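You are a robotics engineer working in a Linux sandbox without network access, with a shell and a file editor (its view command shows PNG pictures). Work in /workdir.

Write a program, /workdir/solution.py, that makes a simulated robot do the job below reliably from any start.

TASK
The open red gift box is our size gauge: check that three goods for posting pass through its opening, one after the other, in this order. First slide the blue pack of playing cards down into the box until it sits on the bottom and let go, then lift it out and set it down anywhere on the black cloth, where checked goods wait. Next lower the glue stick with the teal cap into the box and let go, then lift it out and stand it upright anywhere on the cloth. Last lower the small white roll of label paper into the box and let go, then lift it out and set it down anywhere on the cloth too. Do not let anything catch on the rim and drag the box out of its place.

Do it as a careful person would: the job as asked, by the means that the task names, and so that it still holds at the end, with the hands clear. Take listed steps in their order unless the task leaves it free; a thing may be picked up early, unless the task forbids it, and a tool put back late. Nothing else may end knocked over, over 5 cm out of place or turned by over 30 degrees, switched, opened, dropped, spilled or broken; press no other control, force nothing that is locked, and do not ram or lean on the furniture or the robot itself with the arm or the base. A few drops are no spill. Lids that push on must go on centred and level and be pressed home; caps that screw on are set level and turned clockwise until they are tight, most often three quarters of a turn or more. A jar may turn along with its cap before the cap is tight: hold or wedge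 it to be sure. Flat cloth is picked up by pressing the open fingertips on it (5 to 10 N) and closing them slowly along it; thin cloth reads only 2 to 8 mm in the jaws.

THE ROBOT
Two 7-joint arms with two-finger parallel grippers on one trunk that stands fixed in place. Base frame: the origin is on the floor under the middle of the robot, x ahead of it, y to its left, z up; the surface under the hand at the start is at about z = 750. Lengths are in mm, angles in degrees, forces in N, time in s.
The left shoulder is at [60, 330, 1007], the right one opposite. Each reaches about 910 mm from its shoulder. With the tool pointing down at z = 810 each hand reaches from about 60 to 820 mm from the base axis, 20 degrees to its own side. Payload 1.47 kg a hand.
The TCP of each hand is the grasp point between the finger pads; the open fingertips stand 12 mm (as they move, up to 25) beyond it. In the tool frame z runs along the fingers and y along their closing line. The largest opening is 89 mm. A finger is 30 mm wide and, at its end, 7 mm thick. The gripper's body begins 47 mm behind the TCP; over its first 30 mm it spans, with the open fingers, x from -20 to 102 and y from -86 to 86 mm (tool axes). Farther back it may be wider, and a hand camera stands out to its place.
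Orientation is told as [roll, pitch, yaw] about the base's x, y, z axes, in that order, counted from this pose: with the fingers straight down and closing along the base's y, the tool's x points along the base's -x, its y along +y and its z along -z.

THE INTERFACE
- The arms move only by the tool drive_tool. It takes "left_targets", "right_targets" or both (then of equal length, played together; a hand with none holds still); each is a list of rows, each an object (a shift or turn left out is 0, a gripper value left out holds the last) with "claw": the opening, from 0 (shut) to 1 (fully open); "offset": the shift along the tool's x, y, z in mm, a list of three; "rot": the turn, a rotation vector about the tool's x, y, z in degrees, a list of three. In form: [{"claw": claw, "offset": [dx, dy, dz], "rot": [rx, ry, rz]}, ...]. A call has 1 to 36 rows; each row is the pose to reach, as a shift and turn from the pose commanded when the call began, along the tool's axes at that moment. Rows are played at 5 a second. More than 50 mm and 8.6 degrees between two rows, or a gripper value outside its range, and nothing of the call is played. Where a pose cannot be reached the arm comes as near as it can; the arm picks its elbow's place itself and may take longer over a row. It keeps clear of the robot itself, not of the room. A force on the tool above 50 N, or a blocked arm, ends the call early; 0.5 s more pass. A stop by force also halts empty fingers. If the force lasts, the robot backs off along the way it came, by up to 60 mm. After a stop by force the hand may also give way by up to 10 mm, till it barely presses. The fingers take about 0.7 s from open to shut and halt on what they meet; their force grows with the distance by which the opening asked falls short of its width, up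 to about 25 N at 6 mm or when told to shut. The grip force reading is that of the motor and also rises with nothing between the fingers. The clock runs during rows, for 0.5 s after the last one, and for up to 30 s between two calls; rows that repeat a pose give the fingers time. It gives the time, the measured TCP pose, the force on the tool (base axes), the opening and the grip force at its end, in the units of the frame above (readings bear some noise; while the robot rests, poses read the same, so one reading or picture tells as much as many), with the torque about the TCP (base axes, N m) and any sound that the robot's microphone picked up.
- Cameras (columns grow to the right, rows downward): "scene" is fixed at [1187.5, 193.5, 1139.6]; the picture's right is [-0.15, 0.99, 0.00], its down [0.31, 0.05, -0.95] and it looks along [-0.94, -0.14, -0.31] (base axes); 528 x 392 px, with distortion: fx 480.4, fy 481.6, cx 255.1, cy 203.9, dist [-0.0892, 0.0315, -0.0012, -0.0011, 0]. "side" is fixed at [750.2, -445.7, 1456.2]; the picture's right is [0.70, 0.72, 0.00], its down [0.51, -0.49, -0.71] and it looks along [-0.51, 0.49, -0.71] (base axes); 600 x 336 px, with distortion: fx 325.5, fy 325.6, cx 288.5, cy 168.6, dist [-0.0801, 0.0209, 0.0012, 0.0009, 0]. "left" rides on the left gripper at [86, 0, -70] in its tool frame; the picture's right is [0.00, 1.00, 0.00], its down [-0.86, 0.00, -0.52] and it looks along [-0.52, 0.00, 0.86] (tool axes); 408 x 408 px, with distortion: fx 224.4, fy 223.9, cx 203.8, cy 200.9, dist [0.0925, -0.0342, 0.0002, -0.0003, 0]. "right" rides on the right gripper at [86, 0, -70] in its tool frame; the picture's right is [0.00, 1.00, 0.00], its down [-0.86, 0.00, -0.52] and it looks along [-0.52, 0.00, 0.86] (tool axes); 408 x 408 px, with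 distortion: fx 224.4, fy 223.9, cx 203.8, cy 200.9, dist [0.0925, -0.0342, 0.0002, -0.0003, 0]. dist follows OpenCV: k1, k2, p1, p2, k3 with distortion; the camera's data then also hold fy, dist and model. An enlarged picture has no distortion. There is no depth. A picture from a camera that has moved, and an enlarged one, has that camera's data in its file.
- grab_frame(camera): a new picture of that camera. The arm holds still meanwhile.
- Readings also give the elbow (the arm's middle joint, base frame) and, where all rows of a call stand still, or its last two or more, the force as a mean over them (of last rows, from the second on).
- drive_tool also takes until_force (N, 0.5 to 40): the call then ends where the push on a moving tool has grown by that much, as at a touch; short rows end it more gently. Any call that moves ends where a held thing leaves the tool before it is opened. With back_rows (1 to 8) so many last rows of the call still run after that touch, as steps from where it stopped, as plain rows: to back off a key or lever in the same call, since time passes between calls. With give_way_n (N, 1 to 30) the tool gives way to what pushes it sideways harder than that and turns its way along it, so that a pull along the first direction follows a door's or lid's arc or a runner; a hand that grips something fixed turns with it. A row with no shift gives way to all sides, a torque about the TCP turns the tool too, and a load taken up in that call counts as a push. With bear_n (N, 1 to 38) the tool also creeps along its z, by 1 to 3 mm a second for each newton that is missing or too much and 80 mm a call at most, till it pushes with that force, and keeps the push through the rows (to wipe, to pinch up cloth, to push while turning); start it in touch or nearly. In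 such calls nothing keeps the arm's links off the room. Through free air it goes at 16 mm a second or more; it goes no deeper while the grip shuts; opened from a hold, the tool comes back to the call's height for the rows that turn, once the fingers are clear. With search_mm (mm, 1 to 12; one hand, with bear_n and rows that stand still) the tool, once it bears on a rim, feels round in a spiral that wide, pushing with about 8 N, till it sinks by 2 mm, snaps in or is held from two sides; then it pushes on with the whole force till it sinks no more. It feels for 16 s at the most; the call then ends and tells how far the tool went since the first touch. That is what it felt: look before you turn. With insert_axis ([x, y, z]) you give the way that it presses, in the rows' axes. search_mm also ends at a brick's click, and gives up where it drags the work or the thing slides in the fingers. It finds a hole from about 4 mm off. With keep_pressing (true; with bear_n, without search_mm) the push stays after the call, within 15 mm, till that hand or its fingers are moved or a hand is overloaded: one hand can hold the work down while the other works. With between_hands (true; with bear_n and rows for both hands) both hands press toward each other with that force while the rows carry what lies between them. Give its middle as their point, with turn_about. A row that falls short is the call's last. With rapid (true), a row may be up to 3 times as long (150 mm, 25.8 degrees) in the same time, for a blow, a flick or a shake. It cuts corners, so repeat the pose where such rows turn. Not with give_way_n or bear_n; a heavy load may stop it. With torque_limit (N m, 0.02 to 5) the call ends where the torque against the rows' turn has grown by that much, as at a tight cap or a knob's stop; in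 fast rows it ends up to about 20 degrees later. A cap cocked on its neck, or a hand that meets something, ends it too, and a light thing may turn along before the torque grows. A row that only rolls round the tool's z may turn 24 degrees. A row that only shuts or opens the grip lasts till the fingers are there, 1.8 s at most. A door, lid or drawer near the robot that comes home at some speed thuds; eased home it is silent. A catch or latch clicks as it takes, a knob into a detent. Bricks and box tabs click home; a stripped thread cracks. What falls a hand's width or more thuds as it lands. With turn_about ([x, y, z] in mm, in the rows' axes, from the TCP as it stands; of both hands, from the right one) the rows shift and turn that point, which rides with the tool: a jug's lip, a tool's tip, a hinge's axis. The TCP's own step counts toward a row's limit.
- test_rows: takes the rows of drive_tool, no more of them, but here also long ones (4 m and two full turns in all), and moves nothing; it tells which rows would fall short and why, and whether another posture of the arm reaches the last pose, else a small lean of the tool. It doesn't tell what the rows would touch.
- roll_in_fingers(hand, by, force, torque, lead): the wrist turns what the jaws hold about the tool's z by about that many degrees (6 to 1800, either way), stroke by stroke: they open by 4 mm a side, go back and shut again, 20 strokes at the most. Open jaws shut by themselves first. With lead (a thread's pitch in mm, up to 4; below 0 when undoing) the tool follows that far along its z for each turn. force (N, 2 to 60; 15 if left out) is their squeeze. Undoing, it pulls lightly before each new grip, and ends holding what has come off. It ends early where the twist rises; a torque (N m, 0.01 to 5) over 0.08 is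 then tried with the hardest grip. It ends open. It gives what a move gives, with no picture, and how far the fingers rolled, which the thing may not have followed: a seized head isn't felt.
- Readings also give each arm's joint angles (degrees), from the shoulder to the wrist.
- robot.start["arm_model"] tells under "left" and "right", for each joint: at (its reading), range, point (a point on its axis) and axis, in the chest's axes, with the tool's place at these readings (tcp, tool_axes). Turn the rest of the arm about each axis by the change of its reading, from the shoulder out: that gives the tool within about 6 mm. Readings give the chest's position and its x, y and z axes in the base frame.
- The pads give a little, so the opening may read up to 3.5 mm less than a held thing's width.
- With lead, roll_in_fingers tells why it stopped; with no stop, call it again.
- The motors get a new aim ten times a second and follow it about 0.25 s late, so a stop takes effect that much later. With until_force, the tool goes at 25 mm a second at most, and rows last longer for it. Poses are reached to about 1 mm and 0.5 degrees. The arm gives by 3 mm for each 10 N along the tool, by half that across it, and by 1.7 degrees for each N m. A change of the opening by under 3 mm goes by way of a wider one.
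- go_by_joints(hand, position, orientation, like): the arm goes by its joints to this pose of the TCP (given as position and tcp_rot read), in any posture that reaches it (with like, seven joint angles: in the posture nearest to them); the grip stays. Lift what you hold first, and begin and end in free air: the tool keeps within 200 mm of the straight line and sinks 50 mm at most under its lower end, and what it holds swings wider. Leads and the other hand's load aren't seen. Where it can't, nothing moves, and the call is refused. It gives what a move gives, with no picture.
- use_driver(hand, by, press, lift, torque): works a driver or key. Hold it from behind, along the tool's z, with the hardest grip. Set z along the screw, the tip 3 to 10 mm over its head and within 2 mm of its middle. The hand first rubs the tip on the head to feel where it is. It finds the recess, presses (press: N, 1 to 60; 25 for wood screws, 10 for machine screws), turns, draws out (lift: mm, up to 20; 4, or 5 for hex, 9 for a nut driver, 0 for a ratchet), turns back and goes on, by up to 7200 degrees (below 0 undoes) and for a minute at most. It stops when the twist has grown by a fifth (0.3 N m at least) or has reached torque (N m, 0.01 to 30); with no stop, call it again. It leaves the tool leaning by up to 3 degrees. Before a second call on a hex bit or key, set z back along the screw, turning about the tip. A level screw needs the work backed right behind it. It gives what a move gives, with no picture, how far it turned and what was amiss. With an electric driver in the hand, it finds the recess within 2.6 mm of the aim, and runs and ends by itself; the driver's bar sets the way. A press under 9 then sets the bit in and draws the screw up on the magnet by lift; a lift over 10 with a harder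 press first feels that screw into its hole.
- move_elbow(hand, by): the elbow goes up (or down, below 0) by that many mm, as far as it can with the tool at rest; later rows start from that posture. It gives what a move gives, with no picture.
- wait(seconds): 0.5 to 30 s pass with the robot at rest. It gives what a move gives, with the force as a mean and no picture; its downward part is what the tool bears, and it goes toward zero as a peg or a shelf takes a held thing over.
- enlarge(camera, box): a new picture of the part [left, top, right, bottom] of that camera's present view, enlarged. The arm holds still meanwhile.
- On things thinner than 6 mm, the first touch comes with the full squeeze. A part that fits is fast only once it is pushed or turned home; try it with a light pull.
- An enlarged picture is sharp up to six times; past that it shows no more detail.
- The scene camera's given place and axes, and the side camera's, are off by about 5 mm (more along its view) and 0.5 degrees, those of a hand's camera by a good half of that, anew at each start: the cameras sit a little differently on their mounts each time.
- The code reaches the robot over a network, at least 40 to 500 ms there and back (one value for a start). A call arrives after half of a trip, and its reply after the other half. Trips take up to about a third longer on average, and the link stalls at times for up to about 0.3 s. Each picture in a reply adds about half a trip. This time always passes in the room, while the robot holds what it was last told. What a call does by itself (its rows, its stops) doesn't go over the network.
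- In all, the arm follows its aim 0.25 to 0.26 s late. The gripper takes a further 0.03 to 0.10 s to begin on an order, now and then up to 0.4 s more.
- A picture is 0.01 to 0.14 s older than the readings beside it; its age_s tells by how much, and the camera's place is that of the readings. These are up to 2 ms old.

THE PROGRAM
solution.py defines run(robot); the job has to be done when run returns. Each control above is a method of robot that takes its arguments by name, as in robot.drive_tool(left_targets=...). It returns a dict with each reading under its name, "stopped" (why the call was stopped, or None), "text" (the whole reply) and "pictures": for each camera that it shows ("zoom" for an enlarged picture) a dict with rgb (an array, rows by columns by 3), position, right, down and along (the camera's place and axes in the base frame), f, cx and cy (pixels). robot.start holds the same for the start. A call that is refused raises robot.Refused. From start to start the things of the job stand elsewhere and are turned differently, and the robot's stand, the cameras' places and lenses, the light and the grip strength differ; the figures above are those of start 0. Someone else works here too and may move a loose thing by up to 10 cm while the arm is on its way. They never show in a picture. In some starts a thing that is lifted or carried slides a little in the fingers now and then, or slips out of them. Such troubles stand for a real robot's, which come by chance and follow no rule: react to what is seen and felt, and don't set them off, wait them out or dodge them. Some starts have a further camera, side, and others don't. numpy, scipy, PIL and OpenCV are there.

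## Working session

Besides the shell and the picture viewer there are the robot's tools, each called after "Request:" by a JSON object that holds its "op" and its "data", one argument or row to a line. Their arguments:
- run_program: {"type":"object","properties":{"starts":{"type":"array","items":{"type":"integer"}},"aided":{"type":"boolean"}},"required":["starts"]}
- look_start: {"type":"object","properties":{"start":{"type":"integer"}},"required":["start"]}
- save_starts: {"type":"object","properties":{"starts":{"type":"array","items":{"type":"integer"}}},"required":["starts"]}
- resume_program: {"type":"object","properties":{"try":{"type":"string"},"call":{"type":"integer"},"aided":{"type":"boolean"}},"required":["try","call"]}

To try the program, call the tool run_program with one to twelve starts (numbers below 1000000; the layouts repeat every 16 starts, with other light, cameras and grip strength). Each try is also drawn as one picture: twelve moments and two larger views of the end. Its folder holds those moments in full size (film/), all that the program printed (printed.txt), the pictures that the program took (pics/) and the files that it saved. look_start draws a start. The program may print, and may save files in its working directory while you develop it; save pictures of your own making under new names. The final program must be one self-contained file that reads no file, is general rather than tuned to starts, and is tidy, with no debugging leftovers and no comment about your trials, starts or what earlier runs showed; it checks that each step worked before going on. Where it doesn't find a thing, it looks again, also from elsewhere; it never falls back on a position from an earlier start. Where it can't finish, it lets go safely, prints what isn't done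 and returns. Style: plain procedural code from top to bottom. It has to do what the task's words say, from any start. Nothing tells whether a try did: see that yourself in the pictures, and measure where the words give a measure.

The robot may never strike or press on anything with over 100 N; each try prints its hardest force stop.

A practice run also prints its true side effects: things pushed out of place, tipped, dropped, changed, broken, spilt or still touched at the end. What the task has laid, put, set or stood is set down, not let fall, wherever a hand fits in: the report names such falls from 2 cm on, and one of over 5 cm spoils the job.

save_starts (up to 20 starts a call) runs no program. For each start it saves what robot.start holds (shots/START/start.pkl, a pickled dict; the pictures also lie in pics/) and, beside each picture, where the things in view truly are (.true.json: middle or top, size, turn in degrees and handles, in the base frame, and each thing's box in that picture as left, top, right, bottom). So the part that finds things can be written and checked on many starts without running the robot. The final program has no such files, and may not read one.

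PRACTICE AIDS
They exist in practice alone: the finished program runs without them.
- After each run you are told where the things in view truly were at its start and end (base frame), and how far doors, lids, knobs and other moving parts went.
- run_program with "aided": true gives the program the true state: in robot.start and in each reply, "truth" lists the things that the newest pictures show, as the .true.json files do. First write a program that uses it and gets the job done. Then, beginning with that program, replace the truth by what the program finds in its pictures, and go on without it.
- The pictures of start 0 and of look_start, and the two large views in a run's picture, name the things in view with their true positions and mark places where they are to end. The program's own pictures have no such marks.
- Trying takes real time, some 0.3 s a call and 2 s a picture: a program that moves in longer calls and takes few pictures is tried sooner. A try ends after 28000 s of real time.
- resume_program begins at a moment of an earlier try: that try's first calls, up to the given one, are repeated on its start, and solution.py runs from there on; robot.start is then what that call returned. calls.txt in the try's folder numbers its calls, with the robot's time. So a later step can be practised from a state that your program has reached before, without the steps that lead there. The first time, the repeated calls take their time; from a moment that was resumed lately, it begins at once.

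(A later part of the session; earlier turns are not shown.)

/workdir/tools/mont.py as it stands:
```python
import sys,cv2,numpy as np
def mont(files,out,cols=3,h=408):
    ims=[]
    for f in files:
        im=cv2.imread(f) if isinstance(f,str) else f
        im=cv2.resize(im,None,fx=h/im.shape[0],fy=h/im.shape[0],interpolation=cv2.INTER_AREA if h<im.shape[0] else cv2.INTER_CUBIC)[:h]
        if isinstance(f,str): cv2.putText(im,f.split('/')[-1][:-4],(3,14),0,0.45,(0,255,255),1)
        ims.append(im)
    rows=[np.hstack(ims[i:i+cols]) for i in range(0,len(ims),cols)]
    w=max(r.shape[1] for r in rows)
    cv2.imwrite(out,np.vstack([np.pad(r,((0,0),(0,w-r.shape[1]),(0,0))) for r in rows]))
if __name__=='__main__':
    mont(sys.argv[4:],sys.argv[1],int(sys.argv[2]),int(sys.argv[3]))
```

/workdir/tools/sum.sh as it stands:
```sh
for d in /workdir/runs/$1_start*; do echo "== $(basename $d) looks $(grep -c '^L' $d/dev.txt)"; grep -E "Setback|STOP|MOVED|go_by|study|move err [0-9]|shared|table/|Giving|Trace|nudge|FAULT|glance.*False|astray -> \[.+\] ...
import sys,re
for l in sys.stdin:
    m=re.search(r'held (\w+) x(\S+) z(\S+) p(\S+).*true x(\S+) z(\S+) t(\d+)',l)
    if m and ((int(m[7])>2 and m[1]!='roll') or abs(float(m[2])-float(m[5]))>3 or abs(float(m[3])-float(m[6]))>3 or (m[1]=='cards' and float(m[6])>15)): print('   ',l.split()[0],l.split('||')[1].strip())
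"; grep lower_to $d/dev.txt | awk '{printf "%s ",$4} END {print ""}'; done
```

Request:
{"op": "run_program", "data": {
  "starts": [104,110,133,129,123,103,105,106,108,109,111,118],
  "aided": true
}}

```text
start 104: the program ran to its end; ended at 350 s after 162 calls; force stops 0; side effects: none; picture: runs/023_start104/film.png
truly, at the start (base frame, mm): pack of cards middle [457.0, -300.0, 759.0], turned -59.0 degrees; gift box top [491.0, 147.0, 754.0], turned 93.0 degrees; work cloth middle [667.0, -189.0, 751.0]; glue stick middle [301.0, -91.0, 798.0], turned 11.0 degrees; gift box middle [491.0, 147.0, 771.0], turned 93.0 degrees; thermal label roll middle [380.0, 159.0, 766.0], turned -32.0 degrees; pen case lid middle [761.0, -96.0, 772.0], turned to -0.0 degrees (shut 0.0, open 115.0); pen case middle [761.0, -96.0, 757.0], turned -90.0 degrees
truly, at the end (base frame, mm): pack of cards middle [611.0, -301.0, 761.0], turned -132.0 degrees; gift box top [491.0, 147.0, 754.0], turned 93.0 degrees; work cloth middle [667.0, -189.0, 751.0]; glue stick middle [617.0, -160.0, 800.0], turned -15.0 degrees; gift box middle [491.0, 147.0, 771.0], turned 93.0 degrees; thermal label roll middle [587.0, -46.0, 767.0], turned 160.0 degrees; pen case lid middle [761.0, -96.0, 772.0], turned to -0.0 degrees (shut 0.0, open 115.0); pen case middle [761.0, -96.0, 757.0], turned -90.0 degrees; mini glue bottle middle [828.0, -33.0, 761.0], turned -156.0 degrees; open-fronted desk box middle [919.0, -137.0, 782.0], turned -91.0 degrees; wide cloud washi tape middle [912.0, -38.0, 829.0], turned -72.0 degrees; memo block middle [825.0, -9.0, 752.0], turned -164.0 degrees; memo flag pack middle [791.0, 26.0, 751.0], turned -161.0 degrees; rosy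 sticker pack middle [738.0, 89.0, 789.0], turned -135.0 degrees; wide moss washi tape middle [890.0, -3.0, 809.0], turned -95.0 degrees; landscape sticker pack middle [742.0, 96.0, 788.0], turned -135.0 degrees
truly, parts that move: pen case lid turns from 0 (shut) to 115 (open) degrees: -0 at the start, -0 to -0 on the way, -0 at the end; resin lamp drawer slides from 0 (shut) to 105 (open) mm: 0 at the start, 0 to 0 on the way, 0 at the end
All three goods have passed through the box and wait on the cloth.

start 110: the program ran to its end; ended at 322 s after 172 calls; force stops 0; side effects: none; picture: runs/023_start110/film.png
truly, at the start (base frame, mm): pack of cards middle [457.0, -67.0, 759.0], turned 167.0 degrees; gift box top [498.0, 77.0, 754.0], turned 76.0 degrees; work cloth middle [717.0, -139.0, 751.0]; glue stick middle [485.0, -401.0, 798.0], turned 98.0 degrees; gift box middle [498.0, 77.0, 771.0], turned 76.0 degrees; thermal label roll middle [446.0, 505.0, 766.0], turned 170.0 degrees; checked sticker pack middle [756.0, 190.0, 777.0], turned -135.0 degrees; rosebud sticker pack middle [765.0, 203.0, 777.0], turned -135.0 degrees; pond sticker pack middle [761.0, 220.0, 769.0], turned -135.0 degrees; lilac sticker pack middle [761.0, 218.0, 769.0], turned -135.0 degrees; tulip sticker pack middle [766.0, 208.0, 776.0], turned -135.0 degrees; night sticker pack middle [764.0, 215.0, 771.0], turned -135.0 degrees; star sticker book middle [764.0, 189.0, 775.0], turned -135.0 degrees; posy sticker pack middle [768.0, 196.0, 778.0], turned -135.0 degrees; sprig sticker pack middle [770.0, 203.0, 776.0], turned -135.0 degrees; bunny sticker pack middle [783.0, 184.0, 784.0], turned -135.0 degrees
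truly, at the end (base frame, mm): pack of cards middle [661.0, -245.0, 761.0], turned -127.0 degrees; gift box top [498.0, 77.0, 754.0], turned 76.0 degrees; work cloth middle [717.0, -139.0, 751.0]; glue stick middle [667.0, -106.0, 800.0], turned 132.0 degrees; gift box middle [498.0, 77.0, 771.0], turned 76.0 degrees; thermal label roll middle [661.0, 0.0, 767.0], turned 46.0 degrees; pen case lid middle [811.0, -46.0, 772.0], turned to -0.0 degrees (shut 0.0, open 115.0); pen case middle [811.0, -46.0, 757.0], turned -90.0 degrees; eraser middle [889.0, -30.0, 756.0], turned -72.0 degrees; mini glue bottle middle [878.0, 17.0, 761.0], turned -156.0 degrees; mini memo pad middle [912.0, -28.0, 755.0], turned -72.0 degrees; open-fronted desk box middle [969.0, -87.0, 782.0], turned -91.0 degrees; memo block middle [875.0, 41.0, 752.0], turned -164.0 degrees; wide cloud washi tape middle [962.0, 12.0, 829.0], turned -72.0 degrees; memo flag pack middle [841.0, 76.0, 751.0], turned -161.0 degrees; rosy sticker pack middle [788.0, 139.0, 789.0], turned -135.0 degrees
truly, parts that move: pen case lid turns from 0 (shut) to 115 (open) degrees: -0 at the start, -0 to -0 on the way, -0 at the end; resin lamp switch slides from 0 (shut) to 12 (open) mm: 0 at the start, 0 to 0 on the way, 0 at the end
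All three goods have passed through the box and wait on the cloth.

start 133: the program ran to its end; ended at 271 s after 150 calls; force stops 0; side effects: none; picture: runs/023_start133/film.png
truly, at the start (base frame, mm): pack of cards middle [246.0, 16.0, 759.0], turned -77.0 degrees; gift box top [387.0, 194.0, 754.0], turned 168.0 degrees; work cloth middle [617.0, -89.0, 751.0]; glue stick middle [322.0, -80.0, 798.0], turned -70.0 degrees; gift box middle [387.0, 194.0, 771.0], turned 168.0 degrees; thermal label roll middle [297.0, 313.0, 766.0], turned 48.0 degrees; pond sticker pack middle [661.0, 270.0, 769.0], turned -135.0 degrees; lilac sticker pack middle [661.0, 268.0, 769.0], turned -135.0 degrees; night sticker pack middle [664.0, 265.0, 771.0], turned -135.0 degrees; tulip sticker pack middle [666.0, 258.0, 776.0], turned -135.0 degrees; rosebud sticker pack middle [665.0, 253.0, 777.0], turned -135.0 degrees; moon sticker pack middle [689.0, 278.0, 775.0], turned -135.0 degrees; checked sticker pack middle [656.0, 240.0, 777.0], turned -135.0 degrees; sprig sticker pack middle [670.0, 253.0, 776.0], turned -135.0 degrees; posy sticker pack middle [668.0, 246.0, 778.0], turned -135.0 degrees; star sticker book middle [665.0, 239.0, 775.0], turned -135.0 degrees
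truly, at the end (base frame, mm): pack of cards middle [575.0, 29.0, 761.0], turned -15.0 degrees; gift box top [387.0, 194.0, 754.0], turned 168.0 degrees; work cloth middle [617.0, -89.0, 751.0]; glue stick middle [564.0, -111.0, 800.0], turned -65.0 degrees; gift box middle [387.0, 194.0, 771.0], turned 168.0 degrees; thermal label roll middle [686.0, -174.0, 767.0], turned -90.0 degrees; pen case lid middle [711.0, 4.0, 772.0], turned to -0.0 degrees (shut 0.0, open 115.0); pen case middle [711.0, 4.0, 757.0], turned -90.0 degrees; rosy sticker pack middle [688.0, 189.0, 789.0], turned -135.0 degrees; landscape sticker pack middle [692.0, 196.0, 788.0], turned -135.0 degrees; eraser middle [789.0, 20.0, 756.0], turned -72.0 degrees; pebble sticker pack middle [677.0, 203.0, 783.0], turned -135.0 degrees; mini glue bottle middle [778.0, 67.0, 761.0], turned -156.0 degrees; narrow dotted washi tape middle [791.0, 149.0, 813.0], turned -59.0 degrees; memo flag pack middle [741.0, 126.0, 751.0], turned -161.0 degrees; wash washi tape middle [792.0, 162.0, 823.0], turned 102.0 degrees
truly, parts that move: pen case lid turns from 0 (shut) to 115 (open) degrees: -0 at the start, -0 to -0 on the way, -0 at the end
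All three goods have passed through the box and wait on the cloth.

start 129: the program ran to its end; ended at 318 s after 151 calls; force stops 0; side effects: none; picture: runs/023_start129/film.png
truly, at the start (base frame, mm): pack of cards middle [382.0, -39.0, 759.0], turned 54.0 degrees; gift box top [308.0, 127.0, 754.0], turned -155.0 degrees; work cloth middle [667.0, -139.0, 751.0]; glue stick middle [296.0, -52.0, 798.0], turned -104.0 degrees; gift box middle [308.0, 127.0, 771.0], turned -155.0 degrees; thermal label roll middle [357.0, 442.0, 766.0], turned 122.0 degrees; checked sticker pack middle [706.0, 190.0, 777.0], turned -135.0 degrees; rosebud sticker pack middle [715.0, 203.0, 777.0], turned -135.0 degrees; tulip sticker pack middle [716.0, 208.0, 776.0], turned -135.0 degrees; posy sticker pack middle [718.0, 196.0, 778.0], turned -135.0 degrees; pond sticker pack middle [711.0, 220.0, 769.0], turned -135.0 degrees; star sticker book middle [714.0, 189.0, 775.0], turned -135.0 degrees; lilac sticker pack middle [711.0, 218.0, 769.0], turned -135.0 degrees; night sticker pack middle [714.0, 215.0, 771.0], turned -135.0 degrees; sprig sticker pack middle [720.0, 203.0, 776.0], turned -135.0 degrees; bunny sticker pack middle [733.0, 184.0, 784.0], turned -135.0 degrees
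truly, at the end (base frame, mm): pack of cards middle [625.0, -26.0, 761.0], turned -47.0 degrees; gift box top [308.0, 127.0, 754.0], turned -155.0 degrees; work cloth middle [667.0, -139.0, 751.0]; glue stick middle [566.0, -130.0, 800.0], turned -107.0 degrees; gift box middle [308.0, 127.0, 771.0], turned -155.0 degrees; thermal label roll middle [614.0, -257.0, 767.0], turned 53.0 degrees; pen case lid middle [761.0, -46.0, 772.0], turned to -0.0 degrees (shut 0.0, open 115.0); pen case middle [761.0, -46.0, 757.0], turned -90.0 degrees; eraser middle [839.0, -30.0, 756.0], turned -72.0 degrees; open-fronted desk box middle [919.0, -87.0, 782.0], turned -91.0 degrees; mini memo pad middle [862.0, -28.0, 755.0], turned -72.0 degrees; mini glue bottle middle [828.0, 17.0, 761.0], turned -156.0 degrees; wide cloud washi tape middle [912.0, 12.0, 829.0], turned -72.0 degrees; memo block middle [825.0, 41.0, 752.0], turned -164.0 degrees; wide moss washi tape middle [890.0, 47.0, 809.0], turned -95.0 degrees; memo flag pack middle [791.0, 76.0, 751.0], turned -161.0 degrees
truly, parts that move: pen case lid turns from 0 (shut) to 115 (open) degrees: -0 at the start, -0 to -0 on the way, -0 at the end
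All three goods have passed through the box and wait on the cloth.

start 123: the program ran to its end; ended at 294 s after 140 calls; force stops 0; side effects: none; picture: runs/023_start123/film.png
truly, at the start (base frame, mm): pack of cards middle [322.0, -67.0, 759.0], turned -159.0 degrees; gift box top [462.0, 162.0, 754.0], turned -85.0 degrees; work cloth middle [667.0, -139.0, 751.0]; glue stick middle [289.0, -391.0, 798.0], turned 40.0 degrees; gift box middle [462.0, 162.0, 771.0], turned -85.0 degrees; thermal label roll middle [488.0, 445.0, 766.0], turned 8.0 degrees; pen case lid middle [761.0, -46.0, 772.0], turned to -0.0 degrees (shut 0.0, open 115.0); pen case middle [761.0, -46.0, 757.0], turned -90.0 degrees; rosy sticker pack middle [738.0, 139.0, 789.0], turned -135.0 degrees
truly, at the end (base frame, mm): pack of cards middle [609.0, -244.0, 761.0], turned -126.0 degrees; gift box top [462.0, 162.0, 754.0], turned -85.0 degrees; work cloth middle [667.0, -139.0, 751.0]; glue stick middle [615.0, -14.0, 800.0], turned 92.0 degrees; gift box middle [462.0, 162.0, 771.0], turned -85.0 degrees; thermal label roll middle [600.0, -90.0, 767.0], turned -83.0 degrees; pen case lid middle [761.0, -46.0, 772.0], turned to -0.0 degrees (shut 0.0, open 115.0); pen case middle [761.0, -46.0, 757.0], turned -90.0 degrees; eraser middle [839.0, -30.0, 756.0], turned -72.0 degrees; open-fronted desk box middle [919.0, -87.0, 782.0], turned -91.0 degrees; mini memo pad middle [862.0, -28.0, 755.0], turned -72.0 degrees; mini glue bottle middle [828.0, 17.0, 761.0], turned -156.0 degrees; wide cloud washi tape middle [912.0, 12.0, 829.0], turned -72.0 degrees; memo block middle [825.0, 41.0, 752.0], turned -164.0 degrees; wide moss washi tape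 middle [890.0, 48.0, 809.0], turned -95.0 degrees; wide garden washi tape middle [916.0, 49.0, 838.0], turned -110.0 degrees
truly, parts that move: pen case lid turns from 0 (shut) to 115 (open) degrees: -0 at the start, -0 to -0 on the way, -0 at the end; resin lamp drawer slides from 0 (shut) to 105 (open) mm: 0 at the start, 0 to 0 on the way, 0 at the end; resin lamp switch slides from 0 (shut) to 12 (open) mm: 0 at the start, 0 to 0 on the way, 0 at the end
All three goods have passed through the box and wait on the cloth.

start 103: the program ran to its end; ended at 244 s after 133 calls; force stops 0; side effects: none; picture: runs/023_start103/film.png
truly, at the start (base frame, mm): pack of cards middle [455.0, -193.0, 759.0], turned 55.0 degrees; gift box top [313.0, 60.0, 754.0], turned 30.0 degrees; work cloth middle [667.0, -139.0, 751.0]; glue stick middle [320.0, -336.0, 798.0], turned -106.0 degrees; gift box middle [313.0, 60.0, 771.0], turned 30.0 degrees; thermal label roll middle [337.0, 174.0, 766.0], turned -10.0 degrees; checked sticker pack middle [706.0, 190.0, 777.0], turned -135.0 degrees; pebble sticker pack middle [727.0, 153.0, 783.0], turned -135.0 degrees; star sticker book middle [714.0, 189.0, 775.0], turned -135.0 degrees; rosy sticker pack middle [738.0, 139.0, 789.0], turned -135.0 degrees; posy sticker pack middle [718.0, 196.0, 778.0], turned -135.0 degrees; rosebud sticker pack middle [715.0, 203.0, 777.0], turned -135.0 degrees; tulip sticker pack middle [716.0, 208.0, 776.0], turned -135.0 degrees; landscape sticker pack middle [742.0, 146.0, 788.0], turned -135.0 degrees; toadstool sticker book middle [726.0, 177.0, 776.0], turned -135.0 degrees; bunny sticker pack middle [733.0, 184.0, 784.0], turned -135.0 degrees
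truly, at the end (base frame, mm): pack of cards middle [610.0, -252.0, 761.0], turned -7.0 degrees; gift box top [313.0, 60.0, 754.0], turned 30.0 degrees; work cloth middle [667.0, -139.0, 751.0]; glue stick middle [616.0, -112.0, 800.0], turned -67.0 degrees; gift box middle [313.0, 60.0, 771.0], turned 30.0 degrees; thermal label roll middle [580.0, 14.0, 767.0], turned -136.0 degrees; pen case lid middle [761.0, -46.0, 772.0], turned to -0.0 degrees (shut 0.0, open 115.0); pen case middle [761.0, -46.0, 757.0], turned -90.0 degrees; eraser middle [839.0, -30.0, 756.0], turned -72.0 degrees; mini glue bottle middle [828.0, 17.0, 761.0], turned -156.0 degrees; mini memo pad middle [862.0, -28.0, 755.0], turned -72.0 degrees; open-fronted desk box middle [919.0, -87.0, 782.0], turned -91.0 degrees; memo block middle [825.0, 41.0, 752.0], turned -164.0 degrees; wide cloud washi tape middle [912.0, 12.0, 829.0], turned -72.0 degrees; memo flag pack middle [791.0, 76.0, 751.0], turned -161.0 degrees; rosy sticker pack middle [738.0, 139.0, 789.0], turned -135.0 degrees
truly, parts that move: pen case lid turns from 0 (shut) to 115 (open) degrees: -0 at the start, -0 to -0 on the way, -0 at the end; resin lamp switch slides from 0 (shut) to 12 (open) mm: 0 at the start, 0 to 0 on the way, 0 at the end; resin lamp drawer slides from 0 (shut) to 105 (open) mm: 0 at the start, 0 to 0 on the way, 0 at the end
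All three goods have passed through the box and wait on the cloth.

start 105: the program ran to its end; ended at 476 s after 228 calls; force stops 0; side effects: none; picture: runs/023_start105/film.png
truly, at the start (base frame, mm): pack of cards middle [389.0, -237.0, 759.0], turned 69.0 degrees; gift box top [538.0, 305.0, 754.0], turned -12.0 degrees; work cloth middle [767.0, -139.0, 751.0]; glue stick middle [581.0, -340.0, 798.0], turned 156.0 degrees; gift box middle [538.0, 305.0, 771.0], turned -12.0 degrees; thermal label roll middle [507.0, 430.0, 766.0], turned -6.0 degrees
truly, at the end (base frame, mm): pack of cards middle [715.0, -249.0, 761.0], turned 112.0 degrees; gift box top [538.0, 305.0, 754.0], turned -12.0 degrees; work cloth middle [767.0, -139.0, 751.0]; glue stick middle [669.0, 26.0, 800.0], turned -132.0 degrees; gift box middle [538.0, 305.0, 771.0], turned -12.0 degrees; thermal label roll middle [705.0, -100.0, 767.0], turned -56.0 degrees; pen case lid middle [861.0, -46.0, 772.0], turned to -0.0 degrees (shut 0.0, open 115.0); pen case middle [861.0, -46.0, 757.0], turned -90.0 degrees; rosy sticker pack middle [838.0, 139.0, 789.0], turned -135.0 degrees; landscape sticker pack middle [842.0, 146.0, 788.0], turned -135.0 degrees; eraser middle [939.0, -30.0, 756.0], turned -72.0 degrees; pebble sticker pack middle [827.0, 153.0, 783.0], turned -135.0 degrees; mini glue bottle middle [928.0, 17.0, 761.0], turned -156.0 degrees; bunny sticker book middle [854.0, 149.0, 779.0], turned -135.0 degrees; memo block middle [925.0, 41.0, 752.0], turned -164.0 degrees; vine sticker pack middle [871.0, 147.0, 785.0], turned -135.0 degrees
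truly, parts that move: pen case lid turns from 0 (shut) to 115 (open) degrees: -0 at the start, -0 to -0 on the way, -0 at the end; resin lamp drawer slides from 0 (shut) to 105 (open) mm: 0 at the start, 0 to 0 on the way, 0 at the end
All three goods have passed through the box and wait on the cloth.

start 106: the program ran to its end; ended at 361 s after 197 calls; force stops 0; side effects: none; picture: runs/023_start106/film.png
truly, at the start (base frame, mm): pack of cards middle [453.0, -255.0, 759.0], turned 35.0 degrees; gift box top [409.0, 71.0, 754.0], turned -64.0 degrees; work cloth middle [717.0, -189.0, 751.0]; glue stick middle [349.0, -211.0, 798.0], turned 53.0 degrees; gift box middle [409.0, 71.0, 771.0], turned -64.0 degrees; thermal label roll middle [456.0, 431.0, 766.0], turned 103.0 degrees
truly, at the end (base frame, mm): pack of cards middle [663.0, -301.0, 761.0], turned 78.0 degrees; gift box top [409.0, 71.0, 754.0], turned -64.0 degrees; work cloth middle [717.0, -189.0, 751.0]; glue stick middle [664.0, -160.0, 800.0], turned 52.0 degrees; gift box middle [409.0, 71.0, 771.0], turned -64.0 degrees; thermal label roll middle [631.0, -41.0, 767.0], turned -18.0 degrees; pen case lid middle [811.0, -96.0, 772.0], turned to -0.0 degrees (shut 0.0, open 115.0); pen case middle [811.0, -96.0, 757.0], turned -90.0 degrees; eraser middle [889.0, -80.0, 756.0], turned -72.0 degrees; mini memo pad middle [912.0, -78.0, 755.0], turned -72.0 degrees; mini glue bottle middle [878.0, -33.0, 761.0], turned -156.0 degrees; open-fronted desk box middle [969.0, -137.0, 782.0], turned -91.0 degrees; wide cloud washi tape middle [962.0, -38.0, 829.0], turned -72.0 degrees; memo block middle [875.0, -9.0, 752.0], turned -164.0 degrees; memo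 flag pack middle [841.0, 26.0, 751.0], turned -161.0 degrees; rosy sticker pack middle [788.0, 89.0, 789.0], turned -135.0 degrees
truly, parts that move: pen case lid turns from 0 (shut) to 115 (open) degrees: -0 at the start, -0 to -0 on the way, -0 at the end; resin lamp switch slides from 0 (shut) to 12 (open) mm: 0 at the start, 0 to 0 on the way, 0 at the end; resin lamp drawer slides from 0 (shut) to 105 (open) mm: 0 at the start, 0 to 0 on the way, 0 at the end
All three goods have passed through the box and wait on the cloth.

start 108: the program ran to its end; ended at 321 s after 162 calls; force stops 0; side effects: none; picture: runs/023_start108/film.png
truly, at the start (base frame, mm): pack of cards middle [352.0, -163.0, 759.0], turned -38.0 degrees; gift box top [353.0, 115.0, 754.0], turned 59.0 degrees; work cloth middle [667.0, -139.0, 751.0]; glue stick middle [397.0, -391.0, 798.0], turned 16.0 degrees; gift box middle [353.0, 115.0, 771.0], turned 59.0 degrees; thermal label roll middle [345.0, 508.0, 766.0], turned -42.0 degrees; checked sticker pack middle [706.0, 190.0, 777.0], turned -135.0 degrees; star sticker book middle [714.0, 189.0, 775.0], turned -135.0 degrees; rosebud sticker pack middle [715.0, 203.0, 777.0], turned -135.0 degrees; posy sticker pack middle [718.0, 196.0, 778.0], turned -135.0 degrees; tulip sticker pack middle [716.0, 208.0, 776.0], turned -135.0 degrees; pebble sticker pack middle [727.0, 153.0, 783.0], turned -135.0 degrees; night sticker pack middle [714.0, 215.0, 771.0], turned -135.0 degrees; lilac sticker pack middle [711.0, 218.0, 769.0], turned -135.0 degrees; pond sticker pack middle [711.0, 220.0, 769.0], turned -135.0 degrees; sprig sticker pack middle [720.0, 203.0, 776.0], turned -135.0 degrees
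truly, at the end (base frame, mm): pack of cards middle [609.0, -250.0, 761.0], turned 24.0 degrees; gift box top [353.0, 115.0, 754.0], turned 59.0 degrees; work cloth middle [667.0, -139.0, 751.0]; glue stick middle [620.0, -109.0, 800.0], turned 24.0 degrees; gift box middle [353.0, 115.0, 771.0], turned 59.0 degrees; thermal label roll middle [580.0, 15.0, 767.0], turned 164.0 degrees; pen case lid middle [761.0, -46.0, 772.0], turned to -0.0 degrees (shut 0.0, open 115.0); pen case middle [761.0, -46.0, 757.0], turned -90.0 degrees; rosy sticker pack middle [738.0, 139.0, 789.0], turned -135.0 degrees; landscape sticker pack middle [742.0, 146.0, 788.0], turned -135.0 degrees; pebble sticker pack middle [727.0, 153.0, 783.0], turned -135.0 degrees; wash washi tape middle [842.0, 112.0, 823.0], turned 102.0 degrees; vine sticker pack middle [771.0, 147.0, 785.0], turned -135.0 degrees; memo flag pack middle [791.0, 76.0, 751.0], turned -161.0 degrees; mini glue bottle middle [828.0, 17.0, 761.0], turned -156.0 degrees; eraser middle [839.0, -30.0, 756.0], turned -72.0 degrees
truly, parts that move: pen case lid turns from 0 (shut) to 115 (open) degrees: -0 at the start, -0 to -0 on the way, -0 at the end; resin lamp drawer slides from 0 (shut) to 105 (open) mm: 0 at the start, 0 to 0 on the way, 0 at the end; resin lamp switch slides from 0 (shut) to 12 (open) mm: 0 at the start, 0 to 0 on the way, 0 at the end
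All three goods have passed through the box and wait on the cloth.

start 109: the program ran to its end; ended at 294 s after 132 calls; force stops 0; side effects: none; picture: runs/023_start109/film.png
truly, at the start (base frame, mm): pack of cards middle [462.0, -88.0, 759.0], turned -83.0 degrees; gift box top [387.0, 50.0, 754.0], turned 22.0 degrees; work cloth middle [667.0, -139.0, 751.0]; glue stick middle [343.0, -168.0, 798.0], turned 87.0 degrees; gift box middle [387.0, 50.0, 771.0], turned 22.0 degrees; thermal label roll middle [451.0, 253.0, 766.0], turned -128.0 degrees; pen case lid middle [761.0, -46.0, 772.0], turned to -0.0 degrees (shut 0.0, open 115.0); pen case middle [761.0, -46.0, 757.0], turned -90.0 degrees
truly, at the end (base frame, mm): pack of cards middle [610.0, -251.0, 761.0], turned -7.0 degrees; gift box top [387.0, 50.0, 754.0], turned 22.0 degrees; work cloth middle [667.0, -139.0, 751.0]; glue stick middle [615.0, -110.0, 800.0], turned 45.0 degrees; gift box middle [387.0, 50.0, 771.0], turned 22.0 degrees; thermal label roll middle [576.0, 16.0, 767.0], turned 164.0 degrees; pen case lid middle [761.0, -46.0, 772.0], turned to -0.0 degrees (shut 0.0, open 115.0); pen case middle [761.0, -46.0, 757.0], turned -90.0 degrees; rosy sticker pack middle [738.0, 139.0, 789.0], turned -135.0 degrees; landscape sticker pack middle [742.0, 146.0, 788.0], turned -135.0 degrees; pebble sticker pack middle [727.0, 153.0, 783.0], turned -135.0 degrees; bunny sticker book middle [754.0, 149.0, 779.0], turned -135.0 degrees; vine sticker pack middle [771.0, 147.0, 785.0], turned -135.0 degrees; bear sticker book middle [739.0, 164.0, 777.0], turned -135.0 degrees; memo flag pack middle [791.0, 76.0, 751.0], turned -161.0 degrees; mini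 glue bottle middle [828.0, 17.0, 761.0], turned -156.0 degrees
truly, parts that move: pen case lid turns from 0 (shut) to 115 (open) degrees: -0 at the start, -0 to -0 on the way, -0 at the end; resin lamp drawer slides from 0 (shut) to 105 (open) mm: 0 at the start, 0 to 0 on the way, 0 at the end; resin lamp switch slides from 0 (shut) to 12 (open) mm: 0 at the start, 0 to 0 on the way, 0 at the end
All three goods have passed through the box and wait on the cloth.

start 111: the program ran to its end; ended at 287 s after 144 calls; force stops 0; side effects: none; picture: runs/023_start111/film.png
truly, at the start (base frame, mm): pack of cards middle [268.0, -70.0, 759.0], turned -20.0 degrees; gift box top [445.0, 218.0, 754.0], turned 166.0 degrees; work cloth middle [617.0, -89.0, 751.0]; glue stick middle [445.0, -18.0, 798.0], turned -75.0 degrees; gift box middle [445.0, 218.0, 771.0], turned 166.0 degrees; thermal label roll middle [351.0, 500.0, 766.0], turned 107.0 degrees; pen case lid middle [711.0, 4.0, 772.0], turned to -0.0 degrees (shut 0.0, open 115.0); pen case middle [711.0, 4.0, 757.0], turned -90.0 degrees; rosy sticker pack middle [688.0, 189.0, 789.0], turned -135.0 degrees; pebble sticker pack middle [677.0, 203.0, 783.0], turned -135.0 degrees; landscape sticker pack middle [692.0, 196.0, 788.0], turned -135.0 degrees; checked sticker pack middle [656.0, 240.0, 777.0], turned -135.0 degrees; memo flag pack middle [741.0, 126.0, 751.0], turned -161.0 degrees; eraser middle [789.0, 21.0, 756.0], turned -72.0 degrees; star sticker book middle [664.0, 239.0, 775.0], turned -135.0 degrees; mini glue bottle middle [778.0, 67.0, 761.0], turned -156.0 degrees
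truly, at the end (base frame, mm): pack of cards middle [601.0, 11.0, 761.0], turned 104.0 degrees; gift box top [445.0, 218.0, 754.0], turned 166.0 degrees; work cloth middle [617.0, -89.0, 751.0]; glue stick middle [565.0, -125.0, 800.0], turned -14.0 degrees; gift box middle [445.0, 218.0, 771.0], turned 166.0 degrees; thermal label roll middle [520.0, 70.0, 767.0], turned 135.0 degrees; pen case lid middle [711.0, 4.0, 772.0], turned to -0.0 degrees (shut 0.0, open 115.0); pen case middle [711.0, 4.0, 757.0], turned -90.0 degrees; rosy sticker pack middle [688.0, 189.0, 789.0], turned -135.0 degrees; landscape sticker pack middle [692.0, 196.0, 788.0], turned -135.0 degrees; pebble sticker pack middle [677.0, 203.0, 783.0], turned -135.0 degrees; vine sticker pack middle [721.0, 197.0, 785.0], turned -135.0 degrees; wash washi tape middle [792.0, 162.0, 823.0], turned 102.0 degrees; memo flag pack middle [741.0, 126.0, 751.0], turned -161.0 degrees; toadstool sticker book middle [676.0, 227.0, 776.0], turned -135.0 degrees; bunny sticker pack middle [683.0, 234.0, 784.0], turned -135.0 degrees
truly, parts that move: pen case lid turns from 0 (shut) to 115 (open) degrees: -0 at the start, -0 to -0 on the way, -0 at the end
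All three goods have passed through the box and wait on the cloth.

start 118: the program ran to its end; ended at 348 s after 162 calls; force stops 0; side effects: none; picture: runs/023_start118/film.png
truly, at the start (base frame, mm): pack of cards middle [411.0, -112.0, 759.0], turned 115.0 degrees; gift box top [463.0, 74.0, 754.0], turned 171.0 degrees; work cloth middle [717.0, -189.0, 751.0]; glue stick middle [394.0, -229.0, 798.0], turned 79.0 degrees; gift box middle [463.0, 74.0, 771.0], turned 171.0 degrees; thermal label roll middle [353.0, 410.0, 766.0], turned -95.0 degrees; checked sticker pack middle [756.0, 140.0, 777.0], turned -135.0 degrees; rosebud sticker pack middle [765.0, 153.0, 777.0], turned -135.0 degrees; star sticker book middle [764.0, 139.0, 775.0], turned -135.0 degrees; posy sticker pack middle [768.0, 146.0, 778.0], turned -135.0 degrees; tulip sticker pack middle [766.0, 158.0, 776.0], turned -135.0 degrees; lilac sticker pack middle [761.0, 168.0, 769.0], turned -135.0 degrees; night sticker pack middle [764.0, 165.0, 771.0], turned -135.0 degrees; pond sticker pack middle [761.0, 170.0, 769.0], turned -135.0 degrees; pebble sticker pack middle [777.0, 103.0, 783.0], turned -135.0 degrees; toadstool sticker book middle [776.0, 127.0, 776.0], turned -135.0 degrees
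truly, at the end (base frame, mm): pack of cards middle [660.0, -299.0, 761.0], turned 137.0 degrees; gift box top [463.0, 74.0, 754.0], turned 171.0 degrees; work cloth middle [717.0, -189.0, 751.0]; glue stick middle [671.0, -159.0, 800.0], turned 85.0 degrees; gift box middle [463.0, 74.0, 771.0], turned 171.0 degrees; thermal label roll middle [629.0, -36.0, 767.0], turned -168.0 degrees; rosy sticker pack middle [788.0, 89.0, 789.0], turned -135.0 degrees; pebble sticker pack middle [777.0, 103.0, 783.0], turned -135.0 degrees; landscape sticker pack middle [792.0, 96.0, 788.0], turned -135.0 degrees; checked sticker pack middle [756.0, 140.0, 777.0], turned -135.0 degrees; bunny sticker pack middle [783.0, 134.0, 784.0], turned -135.0 degrees; toadstool sticker book middle [776.0, 127.0, 776.0], turned -135.0 degrees; star sticker book middle [764.0, 139.0, 775.0], turned -135.0 degrees; bear sticker book middle [789.0, 114.0, 777.0], turned -135.0 degrees; posy sticker pack middle [768.0, 146.0, 778.0], turned -135.0 degrees; bunny sticker book middle [804.0, 99.0, 779.0], turned -135.0 degrees
truly, parts that move: pen case lid turns from 0 (shut) to 115 (open) degrees: -0 at the start, -0 to -0 on the way, -0 at the end
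Giving up: the left arm fell short of a pose
Not done: the last check of the cloth
```

```bash
cd /workdir; sh tools/sum.sh 023
```

```text
== 023_start103 looks 36
0.0 -0.7 -0.1 -1.1 0.1 -0.7 
== 023_start104 looks 39
   #97 STOP 204.2 stopped in row 9 (right hand): the held thing left the tool; the commanded pose is now the
Setback: the label roll slipped out of the fingers
   MOVED roll [380.0, 159.0, 766.0] -> [418.0, 175.0, 776.0] -152.0 90
   #118 STOP 251.5 stopped in row 7 (left hand): the held thing left the tool; the commanded pose is now the 
Setback: the label roll slipped out of the fingers
   MOVED roll [418.0, 175.0, 776.0] -> [471.0, 143.0, 770.0] 143.0 177
   #158 move err 5.9 [ 280.  560. 1040.] [-20.8, -33.4, -19.6, 134.1, -10.6, 78.0, 27.5]
-0.4 -0.8 0.0 -0.8 0.0 -0.7 
== 023_start105 looks 52
   plan cards cloth -> left shared/flat yaw259 tilt0 open82 v6.9
   plan cards cloth -> left shared/flat yaw259 tilt0 open82 v7.1
L17 #61 134s r [428, 0, 792] w89 glance cards False fill 0.00 shift 186.3 seen 0.00
   MOVED cards [429.0, -1.0, 759.0] -> [480.0, -77.0, 759.0] 124.0 0
Setback: the pack of cards is not where it was a moment ago
   plan glue box -> right shared/upright yaw195 tilt0 open49 v14.5
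Setback: the label roll slipped out of the fingers
   #157 move err 3.7 [538. 305. 900.] [-9.8, 6.3, 13.2, 121.7, -1.9, 52.1, -97.3]
   plan roll cloth -> left shared/lying yaw79 tilt0 open55 v13.4
   plan roll cloth -> left shared/lying yaw78 tilt0 open55 v13.4
   #183 STOP 379.0 stopped in row 7 (left hand): the held thing left the tool; the commanded pose is now the 
Setback: the label roll slipped out of the fingers
   MOVED roll [542.0, 302.0, 770.0] -> [527.0, 296.0, 770.0] -107.0 4
   plan roll cloth -> left shared/lying yaw72 tilt0 open55 v11.8
   plan roll cloth -> left shared/lying yaw74 tilt0 open55 v11.6
    L8 held cards x-1.3 z19.4 p0.0 (true x-0.4 z18.6 t0)
-0.4 0.3 -0.7 0.2 -0.2 -1.4 0.1 0.2 -1.0 
== 023_start106 looks 51
   #21 STOP 41.8 stopped in row 13 (right hand): the held thing left the tool; the commanded pose is now th
Setback: the pack of cards slipped out of the fingers
   MOVED cards [453.0, -255.0, 759.0] -> [465.0, -85.0, 759.0] 90.0 0
L10 #32 60s r [464, -86, 793] w89 glance cards False fill 0.90 shift 58.3 seen 1.00
   MOVED cards [465.0, -85.0, 759.0] -> [407.0, -85.0, 759.0] 90.0 0
Setback: the pack of cards is not where it was a moment ago
   #43 STOP 78.4 stopped in row 7 (right hand): the held thing left the tool; the commanded pose is now the
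Setback: the pack of cards slipped out of the fingers
   #74 STOP 131.0 stopped in row 7 (right hand): the held thing left the tool; the commanded pose is now the
Setback: the pack of cards slipped out of the fingers
   #148 STOP 269.5 stopped in row 9 (left hand): the held thing left the tool; the commanded pose is now the 
Setback: the label roll slipped out of the fingers
   MOVED roll [456.0, 431.0, 766.0] -> [488.0, 342.0, 766.0] 84.0 11
    L47 held roll x-0.1 z11.7 p0.0 (true x0.4 z18.6 t2)
0.3 -0.6 0.0 -2.0 -0.5 6.6 
== 023_start108 looks 44
   #7 move err 4.2 [ 294.  -96. 1010.] [49.0, -29.3, -2.8, 137.3, -1.6, 72.0, 2.4]
   #31 move err 6.5 [398.  82. 915.] [35.0, 15.7, 16.9, 107.7, -5.8, 57.4, -92.1]
   #54 move err 3.7 [351. 114. 900.] [58.6, 16.1, -2.0, 107.7, 0.3, 56.3, -92.9]
0.4 -0.6 0.0 0.5 -0.2 -1.1 
== 023_start109 looks 34
    L20 held glue x-1.1 z25.4 p0.0 (true x-0.5 z29.3 t0)
0.2 -0.5 -0.3 2.5 -0.2 -0.9 
== 023_start110 looks 48
L36 #125 230s l [447, 504, 815] w55 glance roll False fill 0.00 shift 186.6 seen 0.00
   MOVED roll [446.0, 505.0, 766.0] -> [535.0, 547.0, 766.0] -132.0 149
Setback: the label roll is not where it was a moment ago
-0.2 -0.9 0.0 -0.9 0.1 -0.9 
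== 023_start111 looks 35
    L16 held cards x-0.0 z11.3 p0.0 (true x-0.8 z15.7 t1)
0.1 3.6 -0.1 -1.0 -0.1 -1.1 
== 023_start118 looks 41
   #134 go_by_joints left [-44.6, -31.6, -1.4, 134.0, -0.5, 77.7, 0.5]
Setback: the fingers met something above the label roll
   MOVED roll [463.0, 72.0, 770.0] -> [436.0, 79.0, 770.0] -60.0 90
Giving up: the left arm fell short of a pose
   #162 move err 1.5 [669.  40. 970.] [25.5, 74.2, 2.1, -2.4, -2.3, 108.1, -136.2]
    L34 held roll x0.0 z11.1 p0.0 (true x-0.3 z14.5 t1)
-0.1 -0.7 0.1 1.4 3.8 0.6 
== 023_start123 looks 39
L10 #21 45s r [323, -67, 793] w89 glance cards False fill 0.92 shift 64.9 seen 0.80
   MOVED cards [322.0, -67.0, 759.0] -> [305.0, -130.0, 759.0] -158.0 0
Setback: the pack of cards is not where it was a moment ago
    L18 held cards x0.1 z20.1 p0.0 (true x1.6 z19.6 t1)
0.2 0.1 3.2 -1.0 0.0 1.7 
== 023_start129 looks 42
0.2 -0.8 0.0 -0.6 -0.3 -0.7 
== 023_start133 looks 42
0.3 -0.9 0.3 -0.5 -0.2 -1.1 
```

```bash
cd /workdir; tail -32 runs/023_start118/dev.txt | cut -c1-170; tail -9 runs/023_start118/calls.txt; python3 tools/replay.py 023_start118 35 36 37 38
```

```text
   plan roll box -> left box/lying yaw265 tilt0 open55 v14.2
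L29 #107 222s l [432, 28, 916] w89 | box 2,2 0°
L30 #109 229s l [494, 123, 914] w89 | box -1,-2 0°
L31 #111 232s l [422, 10, 914] w89 | box -2,-2 0°
   calibrate left roll -> None [-2.5 -0.3 -0.2]
   plan roll box -> left box/lying yaw85 tilt0 open55 v14.4
L32 #113 237s l [360, 456, 900] w55 | roll 1,1 0°
   plan roll box -> left box/lying yaw265 tilt0 open55 v13.7
L33 #118 250s l [354, 411, 816] w55 glance roll True fill 0.99 shift 4.2 seen 1.00
L34 #123 260s l [463, 73, 850] w31 | box 1,-1 0° || held roll x0.0 z11.1 p0.0 (true x-0.3 z14.5 t1)
   lower_to_touch left -> 3.8
L35 #132 276s l [454, 18, 901] w45 | box 0,-0 0° | roll 1,-1 1°
   bring roll box -> None 
   plan roll cloth -> left cloth/lying yaw-98 tilt0 open55 v13.9
   #134 go_by_joints left [-44.6, -31.6, -1.4, 134.0, -0.5, 77.7, 0.5]
L36 #136 289s l [458, 18, 898] w55 | box 1,0 0° | roll 1,-1 0°
   plan roll cloth -> left cloth/lying yaw-99 tilt0 open55 v14.0
Setback: the fingers met something above the label roll
L37 #142 302s l [428, 12, 1011] w55 | box 0,-0 1° | roll -0,0 0°
   MOVED roll [463.0, 72.0, 770.0] -> [436.0, 79.0, 770.0] -60.0 90
   search roll -> None 
   plan roll cloth -> left cloth/lying yaw120 tilt0 open42 v1.6
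L38 #144 308s l [408, 126, 900] w42 | box 1,-0 0° | roll -0,1 0°
   plan roll cloth -> left cloth/lying yaw-240 tilt0 open42 v2.0
L39 #151 326s l [617, -38, 853] w32 || held roll x-13.4 z12.0 p0.0 (true x-13.4 z11.7 t90)
   lower_to_touch left -> 0.6
L40 #159 341s l [664, -14, 900] w51 | roll 2,1 0°
   bring roll cloth -> None 
Giving up: the left arm fell short of a pose
   #162 move err 1.5 [669.  40. 970.] [25.5, 74.2, 2.1, -2.4, -2.3, 108.1, -136.2]
Not done: the last check of the cloth
move err rms 1.4 max 3.3
154 333.2 s drive_tool
155 334.7 s drive_tool
156 337.4 s drive_tool
157 339.1 s move_elbow
158 341.1 s drive_tool
159 341.4 s grab_frame
160 344.3 s drive_tool
161 345.8 s drive_tool
162 347.8 s drive_tool
35 {'box': ['flat', 1.0, 0.9, 0.0, 1.0], 'roll': ['lying', 1.0, 0.97, 0.05, 1.0]}
36 {'box': ['flat', 1.0, 0.9, 0.0, 1.0], 'roll': ['lying', 1.0, 0.99, 0.08, 1.0]}
37 {'box': ['flat', 0.97, 0.9, 0.0, 1.0], 'roll': ['lying', 1.0, 0.98, 0.09, 1.0]}
38 {'box': ['flat', 0.78, 0.92, 0.0, 0.99], 'roll': ['lying', 1.0, 0.99, 0.05, 1.0]}
```

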